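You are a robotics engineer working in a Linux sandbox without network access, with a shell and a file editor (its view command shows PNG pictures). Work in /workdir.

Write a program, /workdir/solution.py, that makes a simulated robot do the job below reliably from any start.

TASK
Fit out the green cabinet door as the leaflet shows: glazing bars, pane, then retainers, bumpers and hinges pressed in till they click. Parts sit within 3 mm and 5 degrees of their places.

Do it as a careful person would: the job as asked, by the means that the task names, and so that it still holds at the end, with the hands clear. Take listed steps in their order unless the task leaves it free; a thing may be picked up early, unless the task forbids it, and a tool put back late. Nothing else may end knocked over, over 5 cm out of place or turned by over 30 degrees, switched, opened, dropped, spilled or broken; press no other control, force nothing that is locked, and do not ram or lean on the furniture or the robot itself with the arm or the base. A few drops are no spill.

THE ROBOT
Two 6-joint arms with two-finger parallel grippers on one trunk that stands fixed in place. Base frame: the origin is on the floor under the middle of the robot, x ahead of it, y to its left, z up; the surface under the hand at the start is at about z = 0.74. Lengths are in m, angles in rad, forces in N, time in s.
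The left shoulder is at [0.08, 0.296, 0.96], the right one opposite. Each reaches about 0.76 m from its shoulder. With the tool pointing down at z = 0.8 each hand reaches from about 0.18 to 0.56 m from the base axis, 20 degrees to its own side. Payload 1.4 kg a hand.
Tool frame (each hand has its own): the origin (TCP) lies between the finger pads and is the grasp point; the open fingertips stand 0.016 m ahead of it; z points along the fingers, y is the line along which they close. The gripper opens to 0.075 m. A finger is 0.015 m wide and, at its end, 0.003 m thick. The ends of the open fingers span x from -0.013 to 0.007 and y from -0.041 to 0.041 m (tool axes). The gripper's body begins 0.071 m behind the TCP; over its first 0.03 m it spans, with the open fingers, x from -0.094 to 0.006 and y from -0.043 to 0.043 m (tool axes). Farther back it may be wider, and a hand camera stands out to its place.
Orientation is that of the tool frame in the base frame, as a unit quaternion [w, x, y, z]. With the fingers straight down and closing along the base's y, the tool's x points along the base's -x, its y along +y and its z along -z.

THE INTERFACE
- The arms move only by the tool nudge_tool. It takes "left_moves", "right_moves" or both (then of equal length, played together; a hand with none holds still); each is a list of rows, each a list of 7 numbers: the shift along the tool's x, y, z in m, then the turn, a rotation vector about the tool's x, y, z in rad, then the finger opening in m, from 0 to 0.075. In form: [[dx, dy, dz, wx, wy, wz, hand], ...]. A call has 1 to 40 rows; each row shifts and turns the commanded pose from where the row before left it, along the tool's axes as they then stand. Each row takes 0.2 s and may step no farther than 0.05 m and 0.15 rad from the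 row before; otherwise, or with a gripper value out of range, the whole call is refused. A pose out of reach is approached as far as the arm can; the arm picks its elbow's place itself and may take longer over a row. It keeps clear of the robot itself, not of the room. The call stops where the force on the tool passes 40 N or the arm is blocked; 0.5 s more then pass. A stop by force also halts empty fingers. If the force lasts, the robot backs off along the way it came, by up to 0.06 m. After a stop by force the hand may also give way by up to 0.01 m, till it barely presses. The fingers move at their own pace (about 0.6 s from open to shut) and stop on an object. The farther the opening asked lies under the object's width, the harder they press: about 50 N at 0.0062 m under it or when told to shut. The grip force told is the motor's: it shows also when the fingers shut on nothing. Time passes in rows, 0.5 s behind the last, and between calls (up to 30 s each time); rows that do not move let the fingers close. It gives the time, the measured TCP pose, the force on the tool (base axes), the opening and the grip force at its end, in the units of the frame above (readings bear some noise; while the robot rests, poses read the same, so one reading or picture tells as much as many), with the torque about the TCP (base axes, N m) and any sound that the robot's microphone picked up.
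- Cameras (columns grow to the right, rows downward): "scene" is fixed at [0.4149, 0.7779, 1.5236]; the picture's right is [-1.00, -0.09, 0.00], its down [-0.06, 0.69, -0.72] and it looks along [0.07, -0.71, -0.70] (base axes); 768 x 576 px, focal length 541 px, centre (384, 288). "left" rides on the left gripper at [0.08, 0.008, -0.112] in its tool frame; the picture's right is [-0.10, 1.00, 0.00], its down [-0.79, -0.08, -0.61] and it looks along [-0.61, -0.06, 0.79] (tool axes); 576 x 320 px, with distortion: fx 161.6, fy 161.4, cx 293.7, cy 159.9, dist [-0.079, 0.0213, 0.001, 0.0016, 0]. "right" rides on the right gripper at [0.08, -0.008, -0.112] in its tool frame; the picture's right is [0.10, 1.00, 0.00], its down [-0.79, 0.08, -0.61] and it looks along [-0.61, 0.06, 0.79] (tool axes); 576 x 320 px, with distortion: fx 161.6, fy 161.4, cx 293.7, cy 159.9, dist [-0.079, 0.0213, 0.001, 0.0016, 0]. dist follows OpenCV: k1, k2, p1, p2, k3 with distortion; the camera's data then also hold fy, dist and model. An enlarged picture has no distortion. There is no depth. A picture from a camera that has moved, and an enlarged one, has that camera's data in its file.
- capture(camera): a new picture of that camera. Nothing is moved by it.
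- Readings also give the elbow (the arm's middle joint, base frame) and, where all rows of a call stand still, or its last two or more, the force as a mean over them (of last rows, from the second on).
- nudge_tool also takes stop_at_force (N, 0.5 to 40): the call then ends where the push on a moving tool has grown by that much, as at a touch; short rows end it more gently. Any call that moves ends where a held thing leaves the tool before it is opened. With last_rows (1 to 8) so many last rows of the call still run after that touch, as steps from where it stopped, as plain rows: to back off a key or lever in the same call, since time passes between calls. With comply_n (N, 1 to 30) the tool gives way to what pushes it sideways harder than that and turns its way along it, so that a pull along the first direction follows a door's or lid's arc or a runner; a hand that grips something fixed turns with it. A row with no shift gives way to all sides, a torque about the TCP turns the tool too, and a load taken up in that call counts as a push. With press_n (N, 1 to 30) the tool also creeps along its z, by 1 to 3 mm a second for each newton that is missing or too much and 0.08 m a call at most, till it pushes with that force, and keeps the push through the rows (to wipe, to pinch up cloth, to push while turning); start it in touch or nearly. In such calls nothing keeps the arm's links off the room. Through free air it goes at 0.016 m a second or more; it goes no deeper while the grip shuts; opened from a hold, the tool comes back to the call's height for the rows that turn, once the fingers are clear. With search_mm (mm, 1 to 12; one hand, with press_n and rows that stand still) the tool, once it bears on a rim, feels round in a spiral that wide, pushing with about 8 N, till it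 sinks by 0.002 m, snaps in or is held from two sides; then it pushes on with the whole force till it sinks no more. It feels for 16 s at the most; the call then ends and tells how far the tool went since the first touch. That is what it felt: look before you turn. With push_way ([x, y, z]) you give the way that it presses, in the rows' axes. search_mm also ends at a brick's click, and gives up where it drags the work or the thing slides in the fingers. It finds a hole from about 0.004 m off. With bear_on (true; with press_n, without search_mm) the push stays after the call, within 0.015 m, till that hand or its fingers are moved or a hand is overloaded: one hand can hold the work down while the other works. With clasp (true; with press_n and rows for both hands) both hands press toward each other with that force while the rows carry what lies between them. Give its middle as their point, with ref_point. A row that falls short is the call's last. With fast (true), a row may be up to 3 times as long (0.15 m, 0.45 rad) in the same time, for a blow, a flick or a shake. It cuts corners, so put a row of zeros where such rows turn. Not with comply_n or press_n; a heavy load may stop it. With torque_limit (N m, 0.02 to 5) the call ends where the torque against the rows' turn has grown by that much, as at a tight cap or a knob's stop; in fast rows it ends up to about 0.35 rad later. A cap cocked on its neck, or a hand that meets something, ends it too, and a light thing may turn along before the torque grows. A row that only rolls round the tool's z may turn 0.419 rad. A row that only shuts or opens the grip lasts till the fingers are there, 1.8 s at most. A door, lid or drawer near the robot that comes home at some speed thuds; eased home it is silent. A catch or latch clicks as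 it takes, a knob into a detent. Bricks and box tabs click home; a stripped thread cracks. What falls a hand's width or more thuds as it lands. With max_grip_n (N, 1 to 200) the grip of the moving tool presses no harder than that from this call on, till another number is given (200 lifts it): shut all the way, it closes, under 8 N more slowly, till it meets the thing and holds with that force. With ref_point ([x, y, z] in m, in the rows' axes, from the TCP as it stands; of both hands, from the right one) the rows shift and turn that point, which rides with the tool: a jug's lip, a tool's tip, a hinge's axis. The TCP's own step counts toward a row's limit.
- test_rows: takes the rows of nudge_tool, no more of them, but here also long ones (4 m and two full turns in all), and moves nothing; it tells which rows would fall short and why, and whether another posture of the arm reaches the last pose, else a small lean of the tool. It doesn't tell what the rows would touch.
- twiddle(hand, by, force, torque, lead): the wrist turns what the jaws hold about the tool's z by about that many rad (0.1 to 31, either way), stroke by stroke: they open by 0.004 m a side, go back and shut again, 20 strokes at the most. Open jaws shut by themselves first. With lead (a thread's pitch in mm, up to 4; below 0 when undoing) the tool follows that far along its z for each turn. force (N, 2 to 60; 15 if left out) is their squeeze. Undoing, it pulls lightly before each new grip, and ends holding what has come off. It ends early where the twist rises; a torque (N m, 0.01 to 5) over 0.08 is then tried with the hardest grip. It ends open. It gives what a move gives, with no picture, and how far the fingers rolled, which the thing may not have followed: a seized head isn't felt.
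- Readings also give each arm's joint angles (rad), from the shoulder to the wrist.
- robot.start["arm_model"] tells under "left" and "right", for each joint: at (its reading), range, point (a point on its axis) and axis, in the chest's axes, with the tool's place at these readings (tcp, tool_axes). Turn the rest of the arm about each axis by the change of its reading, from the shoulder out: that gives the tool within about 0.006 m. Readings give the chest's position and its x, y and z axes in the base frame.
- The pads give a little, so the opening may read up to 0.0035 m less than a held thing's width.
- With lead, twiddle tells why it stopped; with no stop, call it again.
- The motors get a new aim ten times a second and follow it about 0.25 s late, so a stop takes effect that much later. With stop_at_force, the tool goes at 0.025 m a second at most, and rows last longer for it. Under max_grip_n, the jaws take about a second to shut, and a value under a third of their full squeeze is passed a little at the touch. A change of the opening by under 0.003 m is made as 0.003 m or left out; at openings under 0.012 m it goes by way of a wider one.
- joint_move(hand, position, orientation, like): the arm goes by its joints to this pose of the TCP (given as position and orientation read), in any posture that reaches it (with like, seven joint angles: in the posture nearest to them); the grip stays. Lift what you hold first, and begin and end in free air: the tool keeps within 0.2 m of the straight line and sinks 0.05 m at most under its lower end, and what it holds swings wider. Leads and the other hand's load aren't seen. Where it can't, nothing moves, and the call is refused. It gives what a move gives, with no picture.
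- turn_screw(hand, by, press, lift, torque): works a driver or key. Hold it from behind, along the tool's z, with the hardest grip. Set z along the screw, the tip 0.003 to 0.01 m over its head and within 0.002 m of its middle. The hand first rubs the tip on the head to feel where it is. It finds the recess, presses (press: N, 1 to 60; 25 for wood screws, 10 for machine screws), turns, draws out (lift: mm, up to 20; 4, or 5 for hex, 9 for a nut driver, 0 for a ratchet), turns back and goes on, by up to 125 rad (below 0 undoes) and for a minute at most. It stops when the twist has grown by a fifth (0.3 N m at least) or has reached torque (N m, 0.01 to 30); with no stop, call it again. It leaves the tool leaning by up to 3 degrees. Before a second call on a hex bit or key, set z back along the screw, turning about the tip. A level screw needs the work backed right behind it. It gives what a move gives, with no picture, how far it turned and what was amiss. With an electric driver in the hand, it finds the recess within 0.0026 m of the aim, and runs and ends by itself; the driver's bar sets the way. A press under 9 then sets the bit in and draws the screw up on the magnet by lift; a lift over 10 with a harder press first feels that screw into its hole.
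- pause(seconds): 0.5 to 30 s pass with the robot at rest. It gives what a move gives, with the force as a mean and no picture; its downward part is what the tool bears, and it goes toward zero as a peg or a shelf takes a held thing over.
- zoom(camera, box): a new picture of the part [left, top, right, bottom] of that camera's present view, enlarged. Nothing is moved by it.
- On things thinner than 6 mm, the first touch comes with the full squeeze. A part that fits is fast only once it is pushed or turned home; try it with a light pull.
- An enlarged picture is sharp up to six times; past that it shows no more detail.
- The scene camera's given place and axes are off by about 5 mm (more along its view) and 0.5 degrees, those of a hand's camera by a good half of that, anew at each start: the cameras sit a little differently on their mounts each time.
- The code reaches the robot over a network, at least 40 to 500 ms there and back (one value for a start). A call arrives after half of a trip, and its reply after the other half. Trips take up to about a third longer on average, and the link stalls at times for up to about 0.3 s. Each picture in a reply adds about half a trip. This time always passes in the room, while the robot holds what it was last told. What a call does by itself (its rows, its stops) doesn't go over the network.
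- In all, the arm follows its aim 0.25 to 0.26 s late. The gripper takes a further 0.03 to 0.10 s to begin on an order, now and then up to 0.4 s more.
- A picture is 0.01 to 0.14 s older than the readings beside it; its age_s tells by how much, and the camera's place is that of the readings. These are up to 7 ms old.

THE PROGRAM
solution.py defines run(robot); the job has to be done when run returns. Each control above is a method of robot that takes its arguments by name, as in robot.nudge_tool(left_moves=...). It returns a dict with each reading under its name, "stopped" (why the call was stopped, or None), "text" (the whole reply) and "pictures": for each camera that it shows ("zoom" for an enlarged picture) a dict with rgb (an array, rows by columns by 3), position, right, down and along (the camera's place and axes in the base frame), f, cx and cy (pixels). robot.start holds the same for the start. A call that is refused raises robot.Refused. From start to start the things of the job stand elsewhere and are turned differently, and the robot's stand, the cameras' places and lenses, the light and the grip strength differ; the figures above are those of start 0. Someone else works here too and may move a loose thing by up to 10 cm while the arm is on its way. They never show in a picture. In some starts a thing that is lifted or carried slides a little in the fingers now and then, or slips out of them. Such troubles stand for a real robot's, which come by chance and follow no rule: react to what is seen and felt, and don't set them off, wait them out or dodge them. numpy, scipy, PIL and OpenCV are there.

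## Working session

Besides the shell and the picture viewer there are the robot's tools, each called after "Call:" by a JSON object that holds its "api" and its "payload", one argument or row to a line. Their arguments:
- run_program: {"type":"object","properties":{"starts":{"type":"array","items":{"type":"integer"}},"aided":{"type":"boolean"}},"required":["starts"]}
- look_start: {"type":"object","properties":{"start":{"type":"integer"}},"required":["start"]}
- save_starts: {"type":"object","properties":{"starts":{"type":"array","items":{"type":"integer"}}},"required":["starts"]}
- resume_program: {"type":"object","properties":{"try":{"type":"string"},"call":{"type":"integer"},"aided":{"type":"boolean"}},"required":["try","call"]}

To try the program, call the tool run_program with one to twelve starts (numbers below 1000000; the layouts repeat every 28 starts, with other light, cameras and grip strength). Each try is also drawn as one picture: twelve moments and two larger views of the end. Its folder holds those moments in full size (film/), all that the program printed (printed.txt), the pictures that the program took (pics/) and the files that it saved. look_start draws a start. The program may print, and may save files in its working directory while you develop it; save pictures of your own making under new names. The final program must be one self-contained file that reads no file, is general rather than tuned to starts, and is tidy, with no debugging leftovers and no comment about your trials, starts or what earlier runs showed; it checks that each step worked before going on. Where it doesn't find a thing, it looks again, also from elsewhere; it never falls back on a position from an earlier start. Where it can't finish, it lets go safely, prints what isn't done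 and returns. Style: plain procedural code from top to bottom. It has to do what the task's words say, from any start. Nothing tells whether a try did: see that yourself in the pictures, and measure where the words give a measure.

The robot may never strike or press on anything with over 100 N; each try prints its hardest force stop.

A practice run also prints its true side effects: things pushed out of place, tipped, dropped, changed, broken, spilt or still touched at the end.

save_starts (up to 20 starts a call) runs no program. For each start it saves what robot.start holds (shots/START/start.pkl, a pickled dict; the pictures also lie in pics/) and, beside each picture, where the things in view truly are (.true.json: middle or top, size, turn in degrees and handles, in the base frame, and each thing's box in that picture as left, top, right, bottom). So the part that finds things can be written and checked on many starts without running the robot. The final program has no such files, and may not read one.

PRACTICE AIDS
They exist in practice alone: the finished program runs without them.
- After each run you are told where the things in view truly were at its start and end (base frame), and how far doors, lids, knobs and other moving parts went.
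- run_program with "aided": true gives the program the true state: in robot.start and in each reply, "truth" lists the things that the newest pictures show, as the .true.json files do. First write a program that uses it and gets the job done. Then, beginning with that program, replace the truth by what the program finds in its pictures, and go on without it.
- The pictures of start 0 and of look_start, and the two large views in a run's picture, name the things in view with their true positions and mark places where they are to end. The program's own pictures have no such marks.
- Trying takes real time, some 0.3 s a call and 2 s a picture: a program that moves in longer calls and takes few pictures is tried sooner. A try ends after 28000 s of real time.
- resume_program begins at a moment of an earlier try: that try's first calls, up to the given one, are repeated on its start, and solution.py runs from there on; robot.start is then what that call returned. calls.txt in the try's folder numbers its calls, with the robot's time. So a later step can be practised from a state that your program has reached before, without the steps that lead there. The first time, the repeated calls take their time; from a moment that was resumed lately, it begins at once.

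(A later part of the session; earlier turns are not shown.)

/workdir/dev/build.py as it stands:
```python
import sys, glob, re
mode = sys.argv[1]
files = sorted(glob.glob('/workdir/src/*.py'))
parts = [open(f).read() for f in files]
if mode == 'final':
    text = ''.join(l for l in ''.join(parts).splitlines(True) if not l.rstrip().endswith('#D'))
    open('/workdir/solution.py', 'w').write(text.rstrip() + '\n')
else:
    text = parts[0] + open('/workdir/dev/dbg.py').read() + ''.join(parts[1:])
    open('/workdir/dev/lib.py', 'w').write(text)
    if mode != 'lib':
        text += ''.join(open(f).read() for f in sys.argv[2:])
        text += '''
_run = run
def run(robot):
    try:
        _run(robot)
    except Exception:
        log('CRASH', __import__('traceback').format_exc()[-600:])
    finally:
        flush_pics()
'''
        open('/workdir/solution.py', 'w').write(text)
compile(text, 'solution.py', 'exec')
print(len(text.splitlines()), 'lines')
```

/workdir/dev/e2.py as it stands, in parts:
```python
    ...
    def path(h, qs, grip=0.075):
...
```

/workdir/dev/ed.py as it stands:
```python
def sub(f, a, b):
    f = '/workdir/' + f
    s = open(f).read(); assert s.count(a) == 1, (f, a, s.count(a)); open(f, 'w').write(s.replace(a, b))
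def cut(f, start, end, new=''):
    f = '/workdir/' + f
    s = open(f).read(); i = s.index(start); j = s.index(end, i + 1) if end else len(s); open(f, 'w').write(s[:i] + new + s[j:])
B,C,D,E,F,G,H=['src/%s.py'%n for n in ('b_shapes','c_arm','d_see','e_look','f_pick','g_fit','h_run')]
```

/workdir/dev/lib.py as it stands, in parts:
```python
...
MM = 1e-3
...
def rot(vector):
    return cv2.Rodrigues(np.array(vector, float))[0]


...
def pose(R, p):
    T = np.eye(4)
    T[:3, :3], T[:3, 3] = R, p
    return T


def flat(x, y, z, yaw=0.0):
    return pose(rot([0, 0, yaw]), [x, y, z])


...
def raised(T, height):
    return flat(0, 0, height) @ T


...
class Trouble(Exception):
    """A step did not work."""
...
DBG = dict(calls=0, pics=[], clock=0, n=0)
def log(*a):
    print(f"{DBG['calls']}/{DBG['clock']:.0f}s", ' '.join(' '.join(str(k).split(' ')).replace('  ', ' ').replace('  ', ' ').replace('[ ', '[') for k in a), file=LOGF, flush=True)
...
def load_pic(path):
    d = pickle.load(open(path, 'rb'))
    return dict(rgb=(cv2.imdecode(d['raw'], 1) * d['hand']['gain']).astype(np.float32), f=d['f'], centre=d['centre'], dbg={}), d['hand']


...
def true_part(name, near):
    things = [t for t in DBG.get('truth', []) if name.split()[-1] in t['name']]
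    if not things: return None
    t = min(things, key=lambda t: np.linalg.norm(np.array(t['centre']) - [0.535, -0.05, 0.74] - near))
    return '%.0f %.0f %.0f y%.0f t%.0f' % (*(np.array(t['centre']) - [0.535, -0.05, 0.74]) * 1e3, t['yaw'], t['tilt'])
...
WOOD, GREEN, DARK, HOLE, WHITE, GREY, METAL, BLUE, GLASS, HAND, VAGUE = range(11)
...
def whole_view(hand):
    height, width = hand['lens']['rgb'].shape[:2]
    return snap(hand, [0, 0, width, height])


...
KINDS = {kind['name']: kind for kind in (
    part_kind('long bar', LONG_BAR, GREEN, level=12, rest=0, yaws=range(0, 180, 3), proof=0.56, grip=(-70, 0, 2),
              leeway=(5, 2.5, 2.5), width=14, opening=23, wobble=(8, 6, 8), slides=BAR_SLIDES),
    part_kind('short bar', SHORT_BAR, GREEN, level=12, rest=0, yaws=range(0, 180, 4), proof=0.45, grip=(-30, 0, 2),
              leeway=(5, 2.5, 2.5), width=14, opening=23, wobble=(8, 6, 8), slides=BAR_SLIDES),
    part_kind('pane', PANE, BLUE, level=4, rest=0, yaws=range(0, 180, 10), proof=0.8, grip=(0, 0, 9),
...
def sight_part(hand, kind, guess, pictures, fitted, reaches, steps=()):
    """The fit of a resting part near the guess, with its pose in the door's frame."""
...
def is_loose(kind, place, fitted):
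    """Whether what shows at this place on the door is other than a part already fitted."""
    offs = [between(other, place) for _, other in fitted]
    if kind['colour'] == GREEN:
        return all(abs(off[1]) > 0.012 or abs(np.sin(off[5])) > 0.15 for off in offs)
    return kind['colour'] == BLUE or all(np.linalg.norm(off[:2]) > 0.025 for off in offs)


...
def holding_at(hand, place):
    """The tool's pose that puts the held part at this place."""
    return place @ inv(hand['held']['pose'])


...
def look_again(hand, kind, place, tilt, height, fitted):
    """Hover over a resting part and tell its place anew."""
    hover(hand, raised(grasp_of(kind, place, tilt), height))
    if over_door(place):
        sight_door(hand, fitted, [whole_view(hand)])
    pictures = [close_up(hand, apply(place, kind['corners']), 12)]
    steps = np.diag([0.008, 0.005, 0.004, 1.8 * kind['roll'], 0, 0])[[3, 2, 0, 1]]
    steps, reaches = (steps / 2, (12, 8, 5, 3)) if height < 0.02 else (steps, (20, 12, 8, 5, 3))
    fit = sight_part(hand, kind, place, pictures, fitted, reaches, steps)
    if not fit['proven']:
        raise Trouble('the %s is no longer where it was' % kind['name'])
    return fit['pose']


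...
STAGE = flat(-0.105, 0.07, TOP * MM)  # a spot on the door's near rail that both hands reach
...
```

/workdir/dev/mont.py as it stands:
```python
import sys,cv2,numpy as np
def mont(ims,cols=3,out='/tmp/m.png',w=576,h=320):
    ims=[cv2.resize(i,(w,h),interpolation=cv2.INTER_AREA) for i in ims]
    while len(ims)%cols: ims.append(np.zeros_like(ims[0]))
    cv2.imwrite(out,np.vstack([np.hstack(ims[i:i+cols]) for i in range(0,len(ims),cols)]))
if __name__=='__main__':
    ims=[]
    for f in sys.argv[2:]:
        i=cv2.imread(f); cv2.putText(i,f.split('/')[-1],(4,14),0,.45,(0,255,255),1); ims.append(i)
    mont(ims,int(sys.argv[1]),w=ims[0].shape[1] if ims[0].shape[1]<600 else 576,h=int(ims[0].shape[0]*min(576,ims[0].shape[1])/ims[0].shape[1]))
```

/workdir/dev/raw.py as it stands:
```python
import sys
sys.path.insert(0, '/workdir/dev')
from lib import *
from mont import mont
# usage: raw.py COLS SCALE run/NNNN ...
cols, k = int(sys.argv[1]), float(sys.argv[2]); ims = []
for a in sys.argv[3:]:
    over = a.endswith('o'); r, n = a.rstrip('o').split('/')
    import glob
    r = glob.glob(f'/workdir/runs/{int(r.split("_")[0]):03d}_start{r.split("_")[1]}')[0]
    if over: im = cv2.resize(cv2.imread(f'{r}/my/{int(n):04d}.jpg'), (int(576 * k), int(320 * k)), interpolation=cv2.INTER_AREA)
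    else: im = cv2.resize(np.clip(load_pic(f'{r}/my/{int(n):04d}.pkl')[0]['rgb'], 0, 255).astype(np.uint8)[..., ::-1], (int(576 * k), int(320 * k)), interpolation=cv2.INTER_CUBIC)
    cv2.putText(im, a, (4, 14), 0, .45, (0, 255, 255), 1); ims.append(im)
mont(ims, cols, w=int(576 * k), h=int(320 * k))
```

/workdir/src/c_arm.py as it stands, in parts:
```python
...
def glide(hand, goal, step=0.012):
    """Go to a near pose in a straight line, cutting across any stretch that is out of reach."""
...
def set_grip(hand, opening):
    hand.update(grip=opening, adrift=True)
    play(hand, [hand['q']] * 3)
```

Call:
{"api": "run_program", "payload": {
  "starts": [56,58,60,61,64,65],
  "aided": true
}}

```text
start 56: the program ran to its end; ended at 216 s after 143 calls; force stops 0; side effects: none; picture: runs/072_start56/film.png
truly, at the start (base frame, m): long glazing bar middle [0.542, 0.179, 0.746], turned -3.0 degrees; short glazing bar middle [0.529, 0.218, 0.746], turned -91.0 degrees; short glazing bar middle [0.45, 0.289, 0.746], turned -86.0 degrees; clear pane middle [0.542, -0.392, 0.757], turned -24.0 degrees; glass retainer middle [0.396, 0.443, 0.758], turned -108.0 degrees; glass retainer middle [0.445, 0.426, 0.758], turned -108.0 degrees; glass retainer middle [0.495, 0.41, 0.758], turned -108.0 degrees; glass retainer middle [0.381, 0.397, 0.758], turned -108.0 degrees; stem bumper middle [0.43, 0.381, 0.757], turned -108.0 degrees; stem bumper middle [0.48, 0.364, 0.757], turned -108.0 degrees; cup hinge middle [0.655, 0.258, 0.78], turned -116.0 degrees; cup hinge middle [0.592, 0.398, 0.78], turned -95.0 degrees; fittings block middle [0.438, 0.404, 0.748], turned -108.0 degrees; green door frame middle [0.535, -0.05, 0.751], turned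 -90.0 degrees
truly, at the end (base frame, m): long glazing bar middle [0.534, -0.049, 0.751], turned -90.0 degrees; short glazing bar middle [0.529, 0.218, 0.746], turned -91.0 degrees; short glazing bar middle [0.45, 0.289, 0.746], turned -86.0 degrees; clear pane middle [0.542, -0.392, 0.757], turned -24.0 degrees; glass retainer middle [0.396, 0.443, 0.758], turned -108.0 degrees; glass retainer middle [0.445, 0.426, 0.758], turned -108.0 degrees; glass retainer middle [0.495, 0.41, 0.758], turned -108.0 degrees; glass retainer middle [0.381, 0.397, 0.758], turned -108.0 degrees; stem bumper middle [0.43, 0.381, 0.757], turned -108.0 degrees; stem bumper middle [0.48, 0.364, 0.757], turned -108.0 degrees; cup hinge middle [0.655, 0.258, 0.78], turned -116.0 degrees; cup hinge middle [0.592, 0.398, 0.78], turned -95.0 degrees; green door frame middle [0.535, -0.05, 0.751], turned -90.0 degrees; leaflet middle [0.864, -0.099, 0.873], turned -103.0 degrees; fittings block middle [0.438, 0.404, 0.748], turned -108.0 degrees

start 58: the program ran to its end; ended at 214 s after 151 calls; force stops 0; side effects: none; picture: runs/072_start58/film.png
truly, at the start (base frame, m): long glazing bar middle [0.406, 0.196, 0.746], turned -6.0 degrees; short glazing bar middle [0.445, 0.242, 0.746], turned -88.0 degrees; short glazing bar middle [0.538, 0.295, 0.746], turned -87.0 degrees; clear pane middle [0.503, -0.374, 0.757], turned 19.0 degrees; glass retainer middle [0.393, 0.441, 0.758], turned -103.0 degrees; glass retainer middle [0.444, 0.429, 0.758], turned -103.0 degrees; glass retainer middle [0.494, 0.417, 0.758], turned -103.0 degrees; glass retainer middle [0.382, 0.394, 0.758], turned -103.0 degrees; stem bumper middle [0.433, 0.382, 0.757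], turned -103.0 degrees; stem bumper middle [0.483, 0.371, 0.757], turned -103.0 degrees; cup hinge middle [0.685, 0.273, 0.78], turned -95.0 degrees; cup hinge middle [0.624, 0.384, 0.78], turned -122.0 degrees; fittings block middle [0.438, 0.406, 0.748], turned -103.0 degrees; green door frame middle [0.535, -0.05, 0.751], turned -90.0 degrees
truly, at the end (base frame, m): long glazing bar middle [0.535, -0.05, 0.751], turned -90.0 degrees; short glazing bar middle [0.445, 0.242, 0.746], turned -88.0 degrees; short glazing bar middle [0.538, 0.295, 0.746], turned -87.0 degrees; clear pane middle [0.503, -0.374, 0.757], turned 19.0 degrees; glass retainer middle [0.393, 0.441, 0.758], turned -103.0 degrees; glass retainer middle [0.382, 0.394, 0.758], turned -103.0 degrees; stem bumper middle [0.433, 0.382, 0.757], turned -103.0 degrees; cup hinge middle [0.685, 0.273, 0.78], turned -95.0 degrees; cup hinge middle [0.624, 0.384, 0.78], turned -122.0 degrees; green door frame middle [0.535, -0.05, 0.751], turned -90.0 degrees; fittings block middle [0.438, 0.406, 0.748], turned -103.0 degrees; leaflet middle [0.854, -0.053, 0.873], turned -82.0 degrees

start 60: the program ran to its end; ended at 752 s after 497 calls; force stops 0; side effects: none; picture: runs/072_start60/film.png
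truly, at the start (base frame, m): long glazing bar middle [0.538, 0.188, 0.746], turned 1.0 degrees; short glazing bar middle [0.502, 0.253, 0.746], turned -86.0 degrees; short glazing bar middle [0.483, 0.318, 0.746], turned -92.0 degrees; clear pane middle [0.459, -0.384, 0.757], turned 7.0 degrees; glass retainer middle [0.38, 0.435, 0.758], turned -99.0 degrees; glass retainer middle [0.432, 0.427, 0.758], turned -99.0 degrees; glass retainer middle [0.483, 0.419, 0.758], turned -99.0 degrees; glass retainer middle [0.373, 0.388, 0.758], turned -99.0 degrees; stem bumper middle [0.424, 0.38, 0.757], turned -99.0 degrees; stem bumper middle [0.475, 0.371, 0.757], turned -99.0 degrees; cup hinge middle [0.626, 0.266, 0.78], turned -77.0 degrees; cup hinge middle [0.672, 0.382, 0.78], turned -102.0 degrees; fittings block middle [0.428, 0.403, 0.748], turned -99.0 degrees; green door frame middle [0.535, -0.05, 0.751], turned -90.0 degrees
truly, at the end (base frame, m): long glazing bar middle [0.535, -0.05, 0.751], turned -90.0 degrees; short glazing bar middle [0.502, 0.253, 0.746], turned -86.0 degrees; short glazing bar middle [0.483, 0.318, 0.746], turned -92.0 degrees; clear pane middle [0.459, -0.384, 0.757], turned 7.0 degrees; glass retainer middle [0.38, 0.435, 0.758], turned -99.0 degrees; glass retainer middle [0.432, 0.427, 0.758], turned -99.0 degrees; glass retainer middle [0.483, 0.419, 0.758], turned -99.0 degrees; glass retainer middle [0.373, 0.388, 0.758], turned -99.0 degrees; stem bumper middle [0.424, 0.38, 0.757], turned -99.0 degrees; stem bumper middle [0.475, 0.371, 0.757], turned -99.0 degrees; cup hinge middle [0.626, 0.266, 0.78], turned -77.0 degrees; cup hinge middle [0.672, 0.382, 0.78], turned -102.0 degrees; green door frame middle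 [0.535, -0.05, 0.751], turned -90.0 degrees; leaflet middle [0.802, -0.13, 0.873], turned -91.0 degrees; fittings block middle [0.428, 0.403, 0.748], turned -99.0 degrees
Trying again: a part slipped out of the left hand.
Trying again: the long bar is no longer where it was.
Trying again: the long bar is no longer where it was.
Trying again: the long bar is no longer where it was.
Trying again: the long bar is no longer where it was.
Trying again: a part slipped out of the left hand.

start 61: the program ran to its end; ended at 134 s after 93 calls; force stops 0; side effects: none; picture: runs/072_start61/film.png
truly, at the start (base frame, m): long glazing bar middle [0.462, 0.194, 0.746], turned -3.0 degrees; short glazing bar middle [0.443, 0.243, 0.746], turned -97.0 degrees; short glazing bar middle [0.49, 0.284, 0.746], turned -91.0 degrees; clear pane middle [0.577, -0.406, 0.757], turned -28.0 degrees; glass retainer middle [0.423, 0.384, 0.758], turned -65.0 degrees; glass retainer middle [0.47, 0.406, 0.758], turned -65.0 degrees; glass retainer middle [0.517, 0.428, 0.758], turned -65.0 degrees; glass retainer middle [0.443, 0.341, 0.758], turned -65.0 degrees; stem bumper middle [0.49, 0.363, 0.757], turned -65.0 degrees; stem bumper middle [0.537, 0.385, 0.757], turned -65.0 degrees; cup hinge middle [0.614, 0.26, 0.78], turned -97.0 degrees; cup hinge middle [0.608, 0.401, 0.78], turned -83.0 degrees; green door frame middle [0.535, -0.05, 0.751], turned -90.0 degrees; fittings block middle [0.48, 0.384, 0.748], turned -65.0 degrees
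truly, at the end (base frame, m): long glazing bar middle [0.535, -0.05, 0.751], turned -90.0 degrees; short glazing bar middle [0.443, 0.243, 0.746], turned -97.0 degrees; short glazing bar middle [0.444, 0.296, 0.746], turned -90.0 degrees; clear pane middle [0.577, -0.406, 0.757], turned -28.0 degrees; glass retainer middle [0.423, 0.384, 0.758], turned -65.0 degrees; glass retainer middle [0.47, 0.406, 0.758], turned -65.0 degrees; glass retainer middle [0.517, 0.428, 0.758], turned -65.0 degrees; glass retainer middle [0.443, 0.341, 0.758], turned -65.0 degrees; stem bumper middle [0.49, 0.363, 0.757], turned -65.0 degrees; stem bumper middle [0.537, 0.385, 0.757], turned -65.0 degrees; cup hinge middle [0.614, 0.26, 0.78], turned -97.0 degrees; cup hinge middle [0.608, 0.401, 0.78], turned -83.0 degrees; fittings block middle [0.48, 0.384, 0.748], turned -65.0 degrees; green door frame middle [0.535, -0.05, 0.751], turned -90.0 degrees

start 64: the program ran to its end; ended at 544 s after 400 calls; force stops 0; side effects: none; picture: runs/072_start64/film.png
truly, at the start (base frame, m): long glazing bar middle [0.538, 0.179, 0.746], turned 1.0 degrees; short glazing bar middle [0.498, 0.254, 0.746], turned -86.0 degrees; short glazing bar middle [0.482, 0.306, 0.746], turned -93.0 degrees; clear pane middle [0.536, -0.371, 0.757], turned -12.0 degrees; glass retainer middle [0.459, 0.408, 0.758], turned -90.0 degrees; glass retainer middle [0.511, 0.408, 0.758], turned -90.0 degrees; glass retainer middle [0.563, 0.408, 0.758], turned -90.0 degrees; glass retainer middle [0.459, 0.36, 0.758], turned -90.0 degrees; stem bumper middle [0.511, 0.36, 0.757], turned -90.0 degrees; stem bumper middle [0.563, 0.36, 0.757], turned -90.0 degrees; cup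 hinge middle [0.669, 0.266, 0.78], turned -112.0 degrees; cup hinge middle [0.626, 0.366, 0.78], turned -101.0 degrees; fittings block middle [0.511, 0.384, 0.748], turned -90.0 degrees; green door frame middle [0.535, -0.05, 0.751], turned -90.0 degrees
truly, at the end (base frame, m): long glazing bar middle [0.534, -0.05, 0.751], turned -90.0 degrees; short glazing bar middle [0.535, -0.008, 0.751], turned -90.0 degrees; short glazing bar middle [0.535, -0.09, 0.751], turned -90.0 degrees; clear pane middle [0.536, -0.371, 0.757], turned -12.0 degrees; glass retainer middle [0.459, 0.408, 0.758], turned -90.0 degrees; glass retainer middle [0.511, 0.408, 0.758], turned -90.0 degrees; glass retainer middle [0.563, 0.408, 0.758], turned -90.0 degrees; glass retainer middle [0.459, 0.36, 0.758], turned -90.0 degrees; stem bumper middle [0.511, 0.36, 0.757], turned -90.0 degrees; stem bumper middle [0.563, 0.36, 0.757], turned -90.0 degrees; cup hinge middle [0.669, 0.266, 0.78], turned -112.0 degrees; cup hinge middle [0.626, 0.366, 0.78], turned -101.0 degrees; green door frame middle [0.535, -0.049, 0.751], turned -90.0 degrees; leaflet middle [0.879, -0.09, 0.873], turned -81.0 degrees; fittings block middle [0.511, 0.384, 0.748], turned -90.0 degrees

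start 65: the program ran to its end; ended at 497 s after 408 calls; force stops 0; side effects: none; picture: runs/072_start65/film.png
truly, at the start (base frame, m): long glazing bar middle [0.508, 0.186, 0.746], turned -6.0 degrees; short glazing bar middle [0.502, 0.243, 0.746], turned -83.0 degrees; short glazing bar middle [0.505, 0.287, 0.746], turned -90.0 degrees; clear pane middle [0.532, -0.401, 0.757], turned 16.0 degrees; glass retainer middle [0.448, 0.393, 0.758], turned -77.0 degrees; glass retainer middle [0.499, 0.404, 0.758], turned -77.0 degrees; glass retainer middle [0.55, 0.416, 0.758], turned -77.0 degrees; glass retainer middle [0.459, 0.346, 0.758], turned -77.0 degrees; stem bumper middle [0.509, 0.357, 0.757], turned -77.0 degrees; stem bumper middle [0.56, 0.369, 0.757], turned -77.0 degrees; cup hinge middle [0.634, 0.258, 0.78], turned -97.0 degrees; cup hinge middle [0.696, 0.376, 0.78], turned -110.0 degrees; green door frame middle [0.535, -0.05, 0.751], turned -90.0 degrees; fittings block middle [0.504, 0.381, 0.748], turned -77.0 degrees
truly, at the end (base frame, m): long glazing bar middle [0.534, -0.049, 0.751], turned -90.0 degrees; short glazing bar middle [0.534, -0.008, 0.751], turned -90.0 degrees; short glazing bar middle [0.535, -0.091, 0.751], turned -90.0 degrees; clear pane middle [0.532, -0.401, 0.757], turned 16.0 degrees; glass retainer middle [0.448, 0.393, 0.758], turned -77.0 degrees; glass retainer middle [0.499, 0.404, 0.758], turned -77.0 degrees; glass retainer middle [0.55, 0.416, 0.758], turned -77.0 degrees; glass retainer middle [0.459, 0.346, 0.758], turned -77.0 degrees; cup hinge middle [0.634, 0.258, 0.78], turned -97.0 degrees; cup hinge middle [0.696, 0.376, 0.78], turned -110.0 degrees; green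 door frame middle [0.534, -0.049, 0.751], turned -90.0 degrees; leaflet middle [0.812, 0.02, 0.873], turned -84.0 degrees; fittings block middle [0.504, 0.381, 0.748], turned -77.0 degrees
```

```bash
cd /workdir; for d in runs/072*; do echo == $d; sed -n '/DROPPED/,$p' $d/log.txt | grep "PICK\|TROUBLE\|  up\|miss\|DONE\|CRASH\|Error\|!! [^N]\|AGAIN\|STAGED" | cut -c1-150 | head -24; done
```

```text
== runs/072_start56
55/87s PICK left long bar [10.5 75.8 14.3] yaw -84 tilt 32
66/105s  grasp miss [-0.8 -0.5 -0.9]
70/110s  up [7. 76.2 112.7] 7 truth 6 75 112 y-84 t7
86/134s STAGED [-185. 0. 0.] -180 -2 6 y-90 t0
94/144s PICK left long bar [-185. 0. 0.] yaw -90 tilt 37
103/160s  grasp miss [-0.4 0.7 -1.2]
107/165s  up [-181.8 -0.9 106.1] 0 truth -181 0 104 y-90 t0
143/216s DONE long bar -1 1 11 y-90 t0
== runs/072_start58
56/85s PICK left long bar [-23.5 25.4 10.5] yaw -88 tilt 29
65/99s  grasp miss [0. 0.9 1.5]
69/104s  up [-27.1 26.7 113.3] 6 truth -28 27 112 y-88 t6
85/126s STAGED [-185. 0. 0.] -184 0 6 y-90 t0
93/135s PICK left long bar [-185. 0. 0.] yaw -90 tilt 31
102/150s  grasp miss [1. 2.5 1.2]
106/156s  grasp miss [-0.8 -2.1 -0.8]
110/160s  up [-184.4 -0. 108.1] 0 truth -184 -1 106 y-89 t1
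151/214s DONE long bar 0 0 11 y-90 t0
== runs/072_start60
55/81s PICK left long bar [18.7 165.1 16.4] yaw -41 tilt 29
66/98s  grasp miss [1.5 0.9 1.5]
69/103s  !! stopped in row 4 (left hand): the held thing left the tool; the commanded pose is now the measured one []
69/103s TROUBLE a part slipped out of the left hand ['5 175 28 y-42 t180', '-33 303 6 y-86 t0', '-52 368 6 y-92 t0']
78/114s PICK left long bar [12.4 173.8 17.9] yaw -43 tilt 29
90/132s  grasp miss [0.4 -0.2 0.4]
94/137s  up [-0.5 177.3 123.9] 1 truth -1 178 121 y-41 t178
109/158s STAGED [-185. 0. 0.] None
116/166s PICK left long bar [-185. 0. 0.] yaw -90 tilt 29
121/174s TROUBLE the long bar is no longer where it was ['-195 54 6 y-90 t180', '-33 303 6 y-86 t0', '-52 368 6 y-92 t0']
139/205s PICK left long bar [-199. 82.4 -0. ] yaw -90 tilt 29
142/212s TROUBLE the long bar is no longer where it was ['-195 54 6 y-90 t180', '-33 303 6 y-86 t0', '-52 368 6 y-92 t0']
161/243s PICK left long bar [-198.8 84.2 -0.1] yaw -90 tilt 29
164/250s TROUBLE the long bar is no longer where it was ['-195 54 6 y-90 t180', '-33 303 6 y-86 t0', '-52 368 6 y-92 t0']
183/281s PICK left long bar [-198.6 81. -0.3] yaw -90 tilt 29
186/288s TROUBLE the long bar is no longer where it was ['-195 54 6 y-90 t180', '-33 303 6 y-86 t0', '-52 368 6 y-92 t0']
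205/319s PICK left long bar [-199.9 58.2 -0.2] yaw -90 tilt 29
214/334s  grasp miss [-0.8 -0.9 -2. ]
218/339s  up [-198.5 52.8 106.3] 0 truth -198 54 104 y-90 t180
219/343s  !! stopped in row 14 (left hand): the held thing left the tool; the commanded pose is now the measured one []
219/343s TROUBLE a part slipped out of the left hand ['-197 97 7 y-79 t90', '-33 303 6 y-86 t0', '-52 368 6 y-92 t0']
252/397s PICK left long bar [-201.4 100.7 -0.5] yaw -80 tilt 29
259/409s  grasp miss [0.6 1.1 0.1]
263/414s  up [-201.3 95.7 104.6] 1 truth -201 98 106 y-79 t90
== runs/072_start61
== runs/072_start64
173/232s PICK left short bar [5.5 92.3 15.9] yaw 15 tilt 29
184/248s  grasp miss [1.6 -0.7 1.8]
188/252s  up [-12. 90.2 120.2] 3 truth -11 92 117 y102 t176
203/274s STAGED [-185. 0. 0.] -182 -3 6 y0 t180
210/282s PICK left short bar [-185. 0. 0.] yaw -90 tilt 29
221/299s  grasp miss [-0.3 0.8 -0.6]
225/303s  up [-185.3 -3.2 105.6] 1 truth -185 -1 104 y-1 t180
240/330s STAGED [-104.5 150.8 28.2] -103 163 29 y-71 t90
242/332s PICK left short bar [-103.4 159.9 22. ] yaw -7 tilt 29
254/348s  grasp miss [0.6 0.2 -0.6]
258/352s  up [-106.3 163.5 129.6] 0 truth -107 162 130 y45 t90
271/371s STAGED [-185. 0. 0.] -183 1 7 y-180 t90
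278/379s PICK left short bar [-185. 0. 0.] yaw -90 tilt 29
286/392s  grasp miss [-0.6 -0.6 -0.3]
290/397s  up [-185.3 -1.9 104.5] 1 truth -184 1 104 y90 t90
306/424s STAGED [-104.5 150.8 28.2] -105 162 28 y-98 t0
308/426s PICK left short bar [-103.4 159.9 22. ] yaw -7 tilt 29
320/442s  grasp miss [1.9 -0. 1. ]
324/447s  up [-110.6 163.1 125.8] 1 truth -110 162 125 y-98 t1
339/468s STAGED [-185. 0. 0.] -182 2 6 y-180 t0
347/476s PICK left short bar [-185. 0. 0.] yaw -90 tilt 29
358/493s  grasp miss [0.4 1.1 0.1]
362/497s  up [-185.  2.4 104.6] 1 truth -185 2 102 y-180 t1
400/544s DONE short bar 0 42 11 y-90 t0
== runs/072_start65
188/227s PICK left short bar [-14.3 -9.3 10.9] yaw -46 tilt 29
198/240s  grasp miss [0.4 -0.3 0.9]
202/244s  up [-5.7 -22.1 113.7] 8 truth -18 -8 117 y-42 t90
218/264s STAGED [-185. 0. 0.] -183 14 7 y179 t90
225/272s PICK left short bar [-185. 0. 0.] yaw -90 tilt 29
236/287s  grasp miss [-0.1 -0.1 1.1]
240/291s  up [-186.  8.2 101.9] 0 truth -184 13 103 y70 t90
255/316s STAGED [-104.5 150.8 28.2] -106 165 28 y-96 t0
257/318s PICK left short bar [-103.4 159.9 22. ] yaw -7 tilt 29
269/333s  grasp miss [-0.4 0.1 -1.1]
273/337s  up [-106.4 164.1 128.5] 0 truth -107 163 127 y-97 t0
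288/357s STAGED [-185. 0. 0.] -184 0 6 y180 t0
296/364s PICK left short bar [-185. 0. 0.] yaw -90 tilt 41
307/380s  grasp miss [1.2 1.6 0.7]
311/384s  up [-186.2 0.2 105.7] 0 truth -184 2 103 y180 t1
346/425s DONE short bar 0 -41 11 y-90 t0
355/436s PICK left short bar [-36.3 295.4 -0.2] yaw 7 tilt 29
361/445s  grasp miss [-1.3 -0. -0.4]
365/449s  up [-35.1 294.4 104.3] 0 truth -34 294 105 y-83 t0
408/497s DONE short bar -1 42 11 y-90 t0
```

```bash
cd /workdir; grep -B3 -A6 "^139/" runs/072_start60/log.txt | cut -c1-150 | head -20; tail -5 runs/072_start61/log.txt | cut -c1-250;  python3 dev/build.py lib; cat > /tmp/t3.py <<'E'
import sys, glob, re; sys.path.insert(0,'/workdir/dev')
from lib import *
kind=KINDS['long bar']
for n,y in ((142,82.4),(164,84.2),(186,81)):
    pic,hand=load_pic('/workdir/runs/072_start60/my/%04d.pkl'%n)
    place=flat(-0.199,y*MM,0,-np.pi/2)
    base=np.diag([0.008, 0.005, 0.004, 1.8 * kind['roll'], 0, 0])[[3, 2, 0, 1]]
    for steps in (base,np.vstack([[0.024,0,0,0,0,0],base])):
        f=sight_part(hand,kind,place,[pic],[],(20,12,8,5,3),steps)
        print(n,round(f['share'],2),round(f['weakest'],2),f['pose'][:3,3]*1e3)
E
python3 /tmp/t3.py;  python3 dev/raw.py 2 1.1 72_60/$(grep -B3 "^139/" runs/072_start60/log.txt | grep "  part" | tail -1 | cut -d/ -f1)o 72_60/142o
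```

```text
138/205s  part 0.86 377 [-194.5 82.7 -0.2] [-0.3 4.5 -0.2 6.7 0.1 8.9] 0.13
138/205s  part 0.62 284 [-197.5 82.5 4.4] [-0. 1.4 4.4 -1.7 0.4 8.6] 0.01
138/205s TURNS long bar [159.4 105.4 185. 89.9] 138 -195 54 6 y-90 t180
139/205s PICK left long bar [-199. 82.4 -0. ] yaw -90 tilt 29
142/212s  part 0.68 216 [-196.1 82.4 0.8] [-0. 2.8 0.8 -0. 0.6 5.8] 0.02
142/212s TROUBLE the long bar is no longer where it was ['-195 54 6 y-90 t180', '-33 303 6 y-86 t0', '-52 368 6 y-92 t0']
142/212s  where look_again < take_hold < pick < set_down < roll_back < fetch_bar < fetch < fetch < put_in < fit_part [array([543.9, 400.2, 2169.4, 295
142/212s CHECKPOINT trouble142 142
146/219s  door 0.79 858 [-0.6 -0.9 0.6 -6.9 -1.8 1.5]
146/219s  cand long bar [-193.8 73. ] 90 0.73
 place = look_again(hand, kind, place, tilt, kind['looks'][0], fitted)
 File "solution.py", line 1208, in look_again
 raise Trouble('the %s is no longer where it was' % kind['name'])
<run_path>.Trouble: the short bar is no longer where it was

1675 lines
142 0.66 0.02 [-196.1   83.8    0.7]
142 0.91 0.53 [-196.1   54.5    1.4]
164 0.67 0.02 [-196.7   86.6    0.9]
164 0.66 0.02 [-196.7   86.6    1. ]
186 0.67 0.02 [-196.7   81.8    0.6]
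186 0.91 0.51 [-196.6   53.7    1.3]
```

View /tmp/m.png

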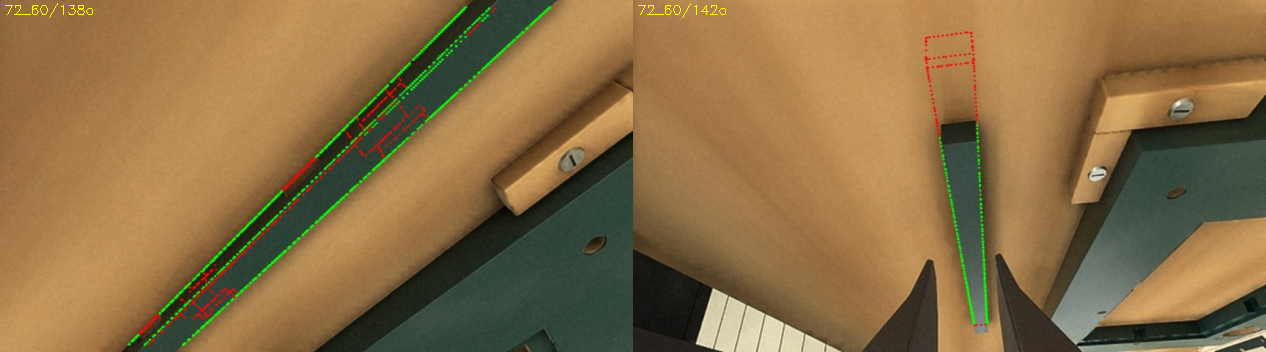

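```bash
cd /workdir/dev; cat > /tmp/ed6.py <<'E'
from ed import *
sub(F, '''    steps, reaches = (steps / 2,''', '''    if kind['colour'] == GREEN:
        steps = np.vstack([3 * steps[2], steps])
    steps, reaches = (steps / 2,''')
E
PYTHONPATH=. python3 /tmp/ed6.py; cat > e35.py <<'E'

_carry = carry
def carry(hand, target):
    if hand['name'] == 'right' and hand['held']['kind']['name'] == 'hinge' and not DBG.get('did'):
        DBG['did'] = True
        rng = np.random.default_rng(int(abs(hand['q'][0]) * 1e9))
        glide(hand, holding_at(hand, raised(STAGE, 0.035) @ pose(rot([rng.normal() * 0.05, 0.5, rng.normal() * 0.15]), [0, 0, 0])))
        hand['held'] = None; set_grip(hand, 0.04); hand['robot'].pause(seconds=1.0); DBG['calls'] += 1
        whole_view(hand); log('DROPPED', true_part('hinge', STAGE[:3, 3]))
        raise Trouble('test drop')
    _carry(hand, target)
E
cd ..; cp -r src dev/src_073; python3 dev/build.py dev dev/e35.py
```

```text
1697 lines
```

Call:
{"api": "run_program", "payload": {
  "starts": [140,141,142,143],
  "aided": true
}}

```text
start 140: the program ran to its end; ended at 1497 s after 916 calls; force stops 0; side effects: none; picture: runs/073_start140/film.png
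truly, at the start (base frame, m): long glazing bar middle [0.542, 0.179, 0.746], turned -3.0 degrees; short glazing bar middle [0.529, 0.218, 0.746], turned -91.0 degrees; short glazing bar middle [0.45, 0.289, 0.746], turned -86.0 degrees; clear pane middle [0.542, -0.392, 0.757], turned -24.0 degrees; glass retainer middle [0.396, 0.443, 0.758], turned -108.0 degrees; glass retainer middle [0.445, 0.426, 0.758], turned -108.0 degrees; glass retainer middle [0.495, 0.41, 0.758], turned -108.0 degrees; glass retainer middle [0.381, 0.397, 0.758], turned -108.0 degrees; stem bumper middle [0.43, 0.381, 0.757], turned -108.0 degrees; stem bumper middle [0.48, 0.364, 0.757], turned -108.0 degrees; cup hinge middle [0.655, 0.258, 0.78], turned -116.0 degrees; cup hinge middle [0.592, 0.398, 0.78], turned -95.0 degrees; fittings block middle [0.438, 0.404, 0.748], turned -108.0 degrees; green door frame middle [0.535, -0.05, 0.751], turned -90.0 degrees
truly, at the end (base frame, m): long glazing bar middle [0.534, -0.05, 0.751], turned -90.0 degrees; short glazing bar middle [0.534, -0.008, 0.751], turned -90.0 degrees; short glazing bar middle [0.535, -0.091, 0.751], turned -90.0 degrees; clear pane middle [0.535, -0.05, 0.774], turned 90.0 degrees; glass retainer middle [0.621, -0.05, 0.765], turned -163.0 degrees; glass retainer middle [0.534, 0.087, 0.765], turned -151.0 degrees; glass retainer middle [0.447, -0.05, 0.765], turned -164.0 degrees; glass retainer middle [0.534, -0.187, 0.765], turned -171.0 degrees; stem bumper middle [0.429, -0.205, 0.763], turned -173.0 degrees; stem bumper middle [0.429, 0.105, 0.763], turned -144.0 degrees; cup hinge middle [0.642, -0.16, 0.79], turned -90.0 degrees; cup hinge middle [0.49, 0.011, 0.778], turned -103.0 degrees;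 fittings block middle [0.436, 0.404, 0.748], turned -109.0 degrees
Trying again: test drop.
Trying again: no hinge was found.
Trying again: no hinge was found.
Trying again: no toppled hinge was found.
Trying again: no hinge was found.
Trying again: no hinge was found.
Trying again: no toppled hinge was found.
Trying again: no hinge was found.
Trying again: no hinge was found.
Trying again: no toppled hinge was found.
Trying again: no hinge was found.
Stopped: the hinge could not be fitted. Not done: hinge.

start 141: the program ran to its end; ended at 1202 s after 818 calls; force stops 0; side effects: none; picture: runs/073_start141/film.png
truly, at the start (base frame, m): long glazing bar middle [0.5, 0.211, 0.746], turned 0.0 degrees; short glazing bar middle [0.496, 0.253, 0.746], turned -88.0 degrees; short glazing bar middle [0.49, 0.169, 0.746], turned -93.0 degrees; clear pane middle [0.656, -0.392, 0.757], turned -19.0 degrees; glass retainer middle [0.373, 0.402, 0.758], turned -86.0 degrees; glass retainer middle [0.425, 0.406, 0.758], turned -86.0 degrees; glass retainer middle [0.477, 0.41, 0.758], turned -86.0 degrees; glass retainer middle [0.376, 0.354, 0.758], turned -86.0 degrees; stem bumper middle [0.428, 0.358, 0.757], turned -86.0 degrees; stem bumper middle [0.48, 0.362, 0.757], turned -86.0 degrees; cup hinge middle [0.713, 0.276, 0.78], turned -88.0 degrees; cup hinge middle [0.638, 0.318, 0.78], turned -63.0 degrees; green door frame middle [0.535, -0.05, 0.751], turned -90.0 degrees; fittings block middle [0.426, 0.382, 0.748], turned -86.0 degrees
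truly, at the end (base frame, m): long glazing bar middle [0.534, -0.049, 0.751], turned -90.0 degrees; short glazing bar middle [0.535, -0.09, 0.751], turned -90.0 degrees; short glazing bar middle [0.534, -0.008, 0.751], turned -90.0 degrees; clear pane middle [0.535, -0.049, 0.774], turned 90.0 degrees; glass retainer middle [0.621, -0.049, 0.765], turned -138.0 degrees; glass retainer middle [0.534, 0.088, 0.765], turned -126.0 degrees; glass retainer middle [0.447, -0.049, 0.765], turned -145.0 degrees; glass retainer middle [0.534, -0.186, 0.765], turned -143.0 degrees; stem bumper middle [0.429, -0.204, 0.763], turned -150.0 degrees; stem bumper middle [0.429, 0.106, 0.763], turned -124.0 degrees; cup hinge middle [0.389, -0.011, 0.763], turned -107.0 degrees; cup hinge middle [0.5, -0.002, 0.778], turned -116.0 degrees; fittings block middle [0.424, 0.384, 0.748], turned -85.0 degrees
Trying again: a pose is out of reach.
Trying again: the hinge is no longer where it was.
Trying again: no toppled hinge was found.
Trying again: the toppled hinge is not in the fingers.
Trying again: no hinge was found.
Trying again: no toppled hinge was found.
Trying again: no hinge was found.
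Trying again: no hinge was found.
Stopped: the hinge could not be fitted. Not done: hinge, hinge.

start 142: the program ran to its end; ended at 1357 s after 758 calls; force stops 0; side effects: none; picture: runs/073_start142/film.png
truly, at the start (base frame, m): long glazing bar middle [0.406, 0.196, 0.746], turned -6.0 degrees; short glazing bar middle [0.445, 0.242, 0.746], turned -88.0 degrees; short glazing bar middle [0.538, 0.295, 0.746], turned -87.0 degrees; clear pane middle [0.503, -0.374, 0.757], turned 19.0 degrees; glass retainer middle [0.393, 0.441, 0.758], turned -103.0 degrees; glass retainer middle [0.444, 0.429, 0.758], turned -103.0 degrees; glass retainer middle [0.494, 0.417, 0.758], turned -103.0 degrees; glass retainer middle [0.382, 0.394, 0.758], turned -103.0 degrees; stem bumper middle [0.433, 0.383, 0.757], turned -103.0 degrees; stem bumper middle [0.483, 0.371, 0.757], turned -103.0 degrees; cup hinge middle [0.685, 0.274, 0.78], turned -95.0 degrees; cup hinge middle [0.624, 0.384, 0.78], turned -122.0 degrees; green door frame middle [0.535, -0.05, 0.751], turned -90.0 degrees; fittings block middle [0.438, 0.406, 0.748], turned -103.0 degrees
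truly, at the end (base frame, m): long glazing bar middle [0.535, -0.051, 0.751], turned -90.0 degrees; short glazing bar middle [0.536, -0.01, 0.751], turned -90.0 degrees; short glazing bar middle [0.535, -0.092, 0.751], turned -90.0 degrees; clear pane middle [0.536, -0.051, 0.774], turned 90.0 degrees; glass retainer middle [0.623, -0.05, 0.765], turned -158.0 degrees; glass retainer middle [0.535, 0.086, 0.765], turned -146.0 degrees; glass retainer middle [0.449, -0.051, 0.765], turned -162.0 degrees; glass retainer middle [0.536, -0.188, 0.765], turned -164.0 degrees; stem bumper middle [0.431, -0.206, 0.763], turned -170.0 degrees; stem bumper middle [0.43, 0.104, 0.763], turned -142.0 degrees; cup hinge middle [0.348, 0.004, 0.752], turned -34.0 degrees; cup hinge middle [0.5, -0.006, 0.778], turned -118.0 degrees; fittings block middle [0.438, 0.406, 0.748], turned -103.0 degrees
Trying again: a pose is out of reach.
Trying again: the hinge is no longer where it was.
Trying again: the toppled hinge is no longer where it was.
Trying again: the toppled hinge is no longer where it was.
Trying again: no hinge was found.
Trying again: the toppled hinge is no longer where it was.
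Trying again: the toppled hinge is no longer where it was.
Trying again: the toppled hinge is no longer where it was.
Stopped: the hinge could not be fitted. Not done: hinge, hinge.

start 143: the program ran to its end; ended at 1241 s after 874 calls; force stops 0; side effects: none; picture: runs/073_start143/film.png
truly, at the start (base frame, m): long glazing bar middle [0.521, 0.196, 0.746], turned -2.0 degrees; short glazing bar middle [0.516, 0.152, 0.746], turned -90.0 degrees; short glazing bar middle [0.457, 0.291, 0.746], turned -85.0 degrees; clear pane middle [0.436, -0.38, 0.757], turned -5.0 degrees; glass retainer middle [0.39, 0.399, 0.758], turned -92.0 degrees; glass retainer middle [0.442, 0.398, 0.758], turned -92.0 degrees; glass retainer middle [0.494, 0.396, 0.758], turned -92.0 degrees; glass retainer middle [0.388, 0.352, 0.758], turned -92.0 degrees; stem bumper middle [0.44, 0.35, 0.757], turned -92.0 degrees; stem bumper middle [0.492, 0.348, 0.757], turned -92.0 degrees; cup hinge middle [0.711, 0.226, 0.78], turned -79.0 degrees; cup hinge middle [0.61, 0.361, 0.78], turned -91.0 degrees; fittings block middle [0.441, 0.374, 0.748], turned -92.0 degrees; green door frame middle [0.535, -0.05, 0.751], turned -90.0 degrees
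truly, at the end (base frame, m): long glazing bar middle [0.536, -0.05, 0.751], turned -90.0 degrees; short glazing bar middle [0.536, -0.091, 0.751], turned -90.0 degrees; short glazing bar middle [0.536, -0.01, 0.751], turned -90.0 degrees; clear pane middle [0.536, -0.05, 0.774], turned 90.0 degrees; glass retainer middle [0.622, -0.051, 0.765], turned -138.0 degrees; glass retainer middle [0.536, 0.087, 0.765], turned -132.0 degrees; glass retainer middle [0.448, -0.05, 0.765], turned -147.0 degrees; glass retainer middle [0.535, -0.187, 0.765], turned -146.0 degrees; stem bumper middle [0.43, -0.205, 0.763], turned -154.0 degrees; stem bumper middle [0.431, 0.105, 0.763], turned -127.0 degrees; cup hinge middle [0.344, -0.016, 0.752], turned -96.0 degrees; cup hinge middle [0.501, -0.004, 0.778], turned -115.0 degrees; fittings block middle [0.438, 0.374, 0.748], turned -93.0 degrees
Trying again: the short bar has slid too far in the fingers.
Trying again: a pose is out of reach.
Trying again: the hinge is no longer where it was.
Trying again: the toppled hinge is no longer where it was.
Trying again: the toppled hinge is no longer where it was.
Trying again: no hinge was found.
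Trying again: the toppled hinge is no longer where it was.
Trying again: the toppled hinge is no longer where it was.
Trying again: no hinge was found.
Stopped: the hinge could not be fitted. Not done: hinge, hinge.
```

```bash
cd /workdir; for d in runs/073*; do echo == $d; sed -n '/DROPPED/,$p' $d/log.txt | grep "DROPPED\|PICK\|TROUBLE\|  up\|DONE\|CRASH\|Error\|thud\|force on\|AGAIN\|STAGED" | cut -c1-140 | head -16; done
```

```text
== runs/073_start140
519/808s DROPPED -45 61 38 y-103 t94
519/808s TROUBLE test drop ['120 308 40 y-116 t0', '-45 61 38 y-103 t94']
527/823s PICK left hinge [117.8 310.7 0.3] yaw -26 tilt 37
540/843s  up [107.1 313.7 130.5] 2 truth 106 313 128 y-117 t2
553/863s STAGED [-105. 70. 22.] -105 71 62 y-90 t0
557/871s PICK right hinge [-105. 70. 22.] yaw 0 tilt 36
574/895s  up [-106.3 67.8 158.9] 1 truth -107 68 156 y-90 t2
593/928s DONE hinge 107 -110 50 y-90 t0
627/988s TROUBLE no hinge was found ['107 -110 50 y-90 t0', '-45 61 38 y-103 t94']
659/1044s TROUBLE no hinge was found ['107 -110 50 y-90 t0', '-45 61 38 y-103 t94']
691/1100s TROUBLE no toppled hinge was found ['107 -110 50 y-90 t0', '-45 61 38 y-103 t94']
723/1156s TROUBLE no hinge was found ['107 -110 50 y-90 t0', '-45 61 38 y-103 t94']
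755/1212s TROUBLE no hinge was found ['107 -110 50 y-90 t0', '-45 61 38 y-103 t94']
787/1268s TROUBLE no toppled hinge was found ['107 -110 50 y-90 t0', '-45 61 38 y-103 t94']
819/1323s TROUBLE no hinge was found ['107 -110 50 y-90 t0', '-45 61 38 y-103 t94']
851/1379s TROUBLE no hinge was found ['107 -110 50 y-90 t0', '-45 61 38 y-103 t94']
== runs/073_start141
== runs/073_start142
== runs/073_start143
```

```bash
cd /workdir; sed -n '/PICK right hinge/,$p' runs/073_start141/log.txt | grep -v "  cand\|  door\|CHECKPOINT" | cut -c1-190 | head -48
```

```text
542/760s PICK right hinge [-105. 70. 22.] yaw 0 tilt 37
546/768s  hover [-0.8 0.3 4.3 -12.3 0.3 0.1]
548/768s  part 0.76 86 [-105.5 71.5 23.9] [-0.5 1.5 1.9 0.4 -0.6 0.4] 0.69
551/771s  part 0.67 68 [-105.1 71. 23.3] [0.4 -0.5 -0.6 0.4 -0.6 -2.3] 0.59
553/775s  grasp miss [1.1 0.9 0.1]
554/776s  width 0.0174 57.2 [32. -0.9 41.1]
557/779s  held 0.66 59 [0.4 0. 0.3 -1.8 5.9 1.6] slid 0.65 56 [0.1 0.1 0.3 -3. 16.4 1.2]
557/779s  up [-108.5 69.6 157.5] 2 truth -109 69 155 y-90 t2
557/779s TROUBLE a pose is out of reach ['178 326 40 y-88 t0', '-109 69 155 y-90 t2']
557/779s  where reach < glide < carry < put_in < fit_part [array([-422.2, 79.7, 1637. , 1154.6, 1568.9, 17.2]), array([813.7, 585.6, 1402.7, 702.7, 2045.6, 744.3])]
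561/786s  hover [1.6 -5.1 1.1 -11.6 -1.3 -4.9]
572/805s  part 0.5 10 [92.1 710.4 -0.1] [-2.3 -2.3 -0.1 0. -0. -2.5] 0.3
574/807s  part 0.93 25 [179.6 327.1 0.3] [2. 0.8 0.3 -0.1 -0. 21.2] 0.84
574/807s  part 0.61 27 [227.9 711.4 -0. ] [0.8 1.8 -0. -0. -0.1 4.1] 0.53
574/807s  part 0.0 0 [235.6 -111.6 -0. ] [0. 0. -0. -0. 0. 0.] 0.0
574/807s  part 0.27 6 [190.6 53. -0. ] [1. 0.6 -0. -0. 0. 28.9] 0.09
574/807s  part 0.4 12 [197. -17.4 -0.2] [1.4 4.2 -0.2 -0. -0. 21.3] 0.24
574/807s  part 0.24 6 [172.2 235.5 0. ] [-1. 0.4 0. 0. -0. 0.8] 0.12
575/807s PICK left hinge [179.6 327.1 0.3] yaw 1 tilt 43
577/814s  hover [-0.7 -12.3 -9. 5.6 -0. -1.1]
578/814s  part 0.87 101 [184.5 329.5 2.8] [5. 2.3 2.5 0.2 1.7 5.7] 0.83
580/816s  part 0.89 120 [183.5 328.2 1.9] [-1. -1.3 -1. 0. 2.3 1.9] 0.84
585/823s  grasp miss [-0. -0.8 1.2]
586/824s  width 0.0174 56.9 [34.3 0.6 40. ]
589/828s  held 0.81 91 [-1.3 -0. -0.5 -0.6 6.1 -0.3] slid 0.82 89 [-1.7 -0.1 -0.4 -0.2 15.2 -0. ]
589/828s  up [169.1 330.1 132.4] 1 truth 162 329 126 y-88 t1
592/836s  hover [-5. 32.3 22.6 18.3 -36.4 -7.8]
594/836s  held 0.48 54 [-1.6 1. -0.9 6.7 -1.1 -2.3] slid 0.56 58 [1.7 -0. -2.7 -2.4 -43.5 1.3]
594/836s  at [19.6 -10.9 36.8 -25.9 -88.2 16.4] truth -88 60 96 y-89 t9 est [-89.3 60.1 98.3] 5
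600/847s  set [24.7 -17.7 33.4 -50.3 -113.4 3.1] [-5.0, -0.7, 18.2]
605/852s STAGED [-105. 70. 22.] -146 39 23 y-107 t123
610/860s PICK right hinge [-105. 70. 22.] yaw 0 tilt 37
614/867s  part 0.23 25 [-95.3 78.2 22.4] [9.7 8.2 0.4 -0.1 0.2 38.4] 0.12
614/867s TROUBLE the hinge is no longer where it was ['-146 39 23 y-107 t123', '-35 48 38 y-116 t93']
614/867s  where look_again < take_hold < pick < put_in < fit_part [array([-427.3, 87.3, 1625. , 1161.9, 1565.2, 15.7]), array([816.3, 615.1, 1527.9, 525.1, 2043.6, 736.7])]
619/878s  part 0.39 21 [22.5 697.8 25.3] [-1.6 -1.9 -0.2 4.1 0.1 -32.9] 0.18
619/878s  part 0.0 0 [98.4 708.1 25.8] [3.4 0.1 0.3 -126.8 0.  3.1] 0.0
619/878s  part 0.19 8 [81. 682.9 25.5] [-0. -1.3 0. -14.3 0. -39.6] 0.0
621/880s  part 0.34 10 [190.3 -38.2 24.9] [-1.7 3.7 -0.6 -202.9 -0. -24.2] 0.19
621/880s  part 0.34 10 [187.7 -64.8 24.6] [-0.9 3.2 -0.9 -320.9 0.5 -47.6] 0.14
621/880s  part 0.0 0 [194.7 -160.1 25.5] [-0. 0. -0. 0. 0. -0.] 0.0
621/880s  part 0.29 10 [170.3 -104.1 25.2] [-3. -0.7 -0.3 -86.3 -0.2 22. ] 0.24
621/880s  part 0.18 7 [180.4 -18.2 25.8] [2.4 1.4 0.3 -25.1 -0.1 -8. ] 0.04
621/880s  part 0.29 11 [201.6 -62.9 23.6] [0.1 -11.4 -1.9 137.2 -0.2 -20.4] 0.18
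623/883s  part 0.17 10 [178.5 688.4 25.5] [0. 1.7 0. 17.9 -0. 0.4] -0.0
623/883s  part 0.25 21 [70.3 702.5 25.5] [2.6 -2.8 -0. 3.3 -0. -37.4] 0.06
623/883s  part 0.3 17 [169.5 705.1 25.3] [0.1 -4.1 -0.2 -12. -0.1 21.1] -0.0
623/883s  part 0.33 19 [261. 263. 25.6] [1.3 -0.2 0.1 7.8 0. 37.6] 0.21
```

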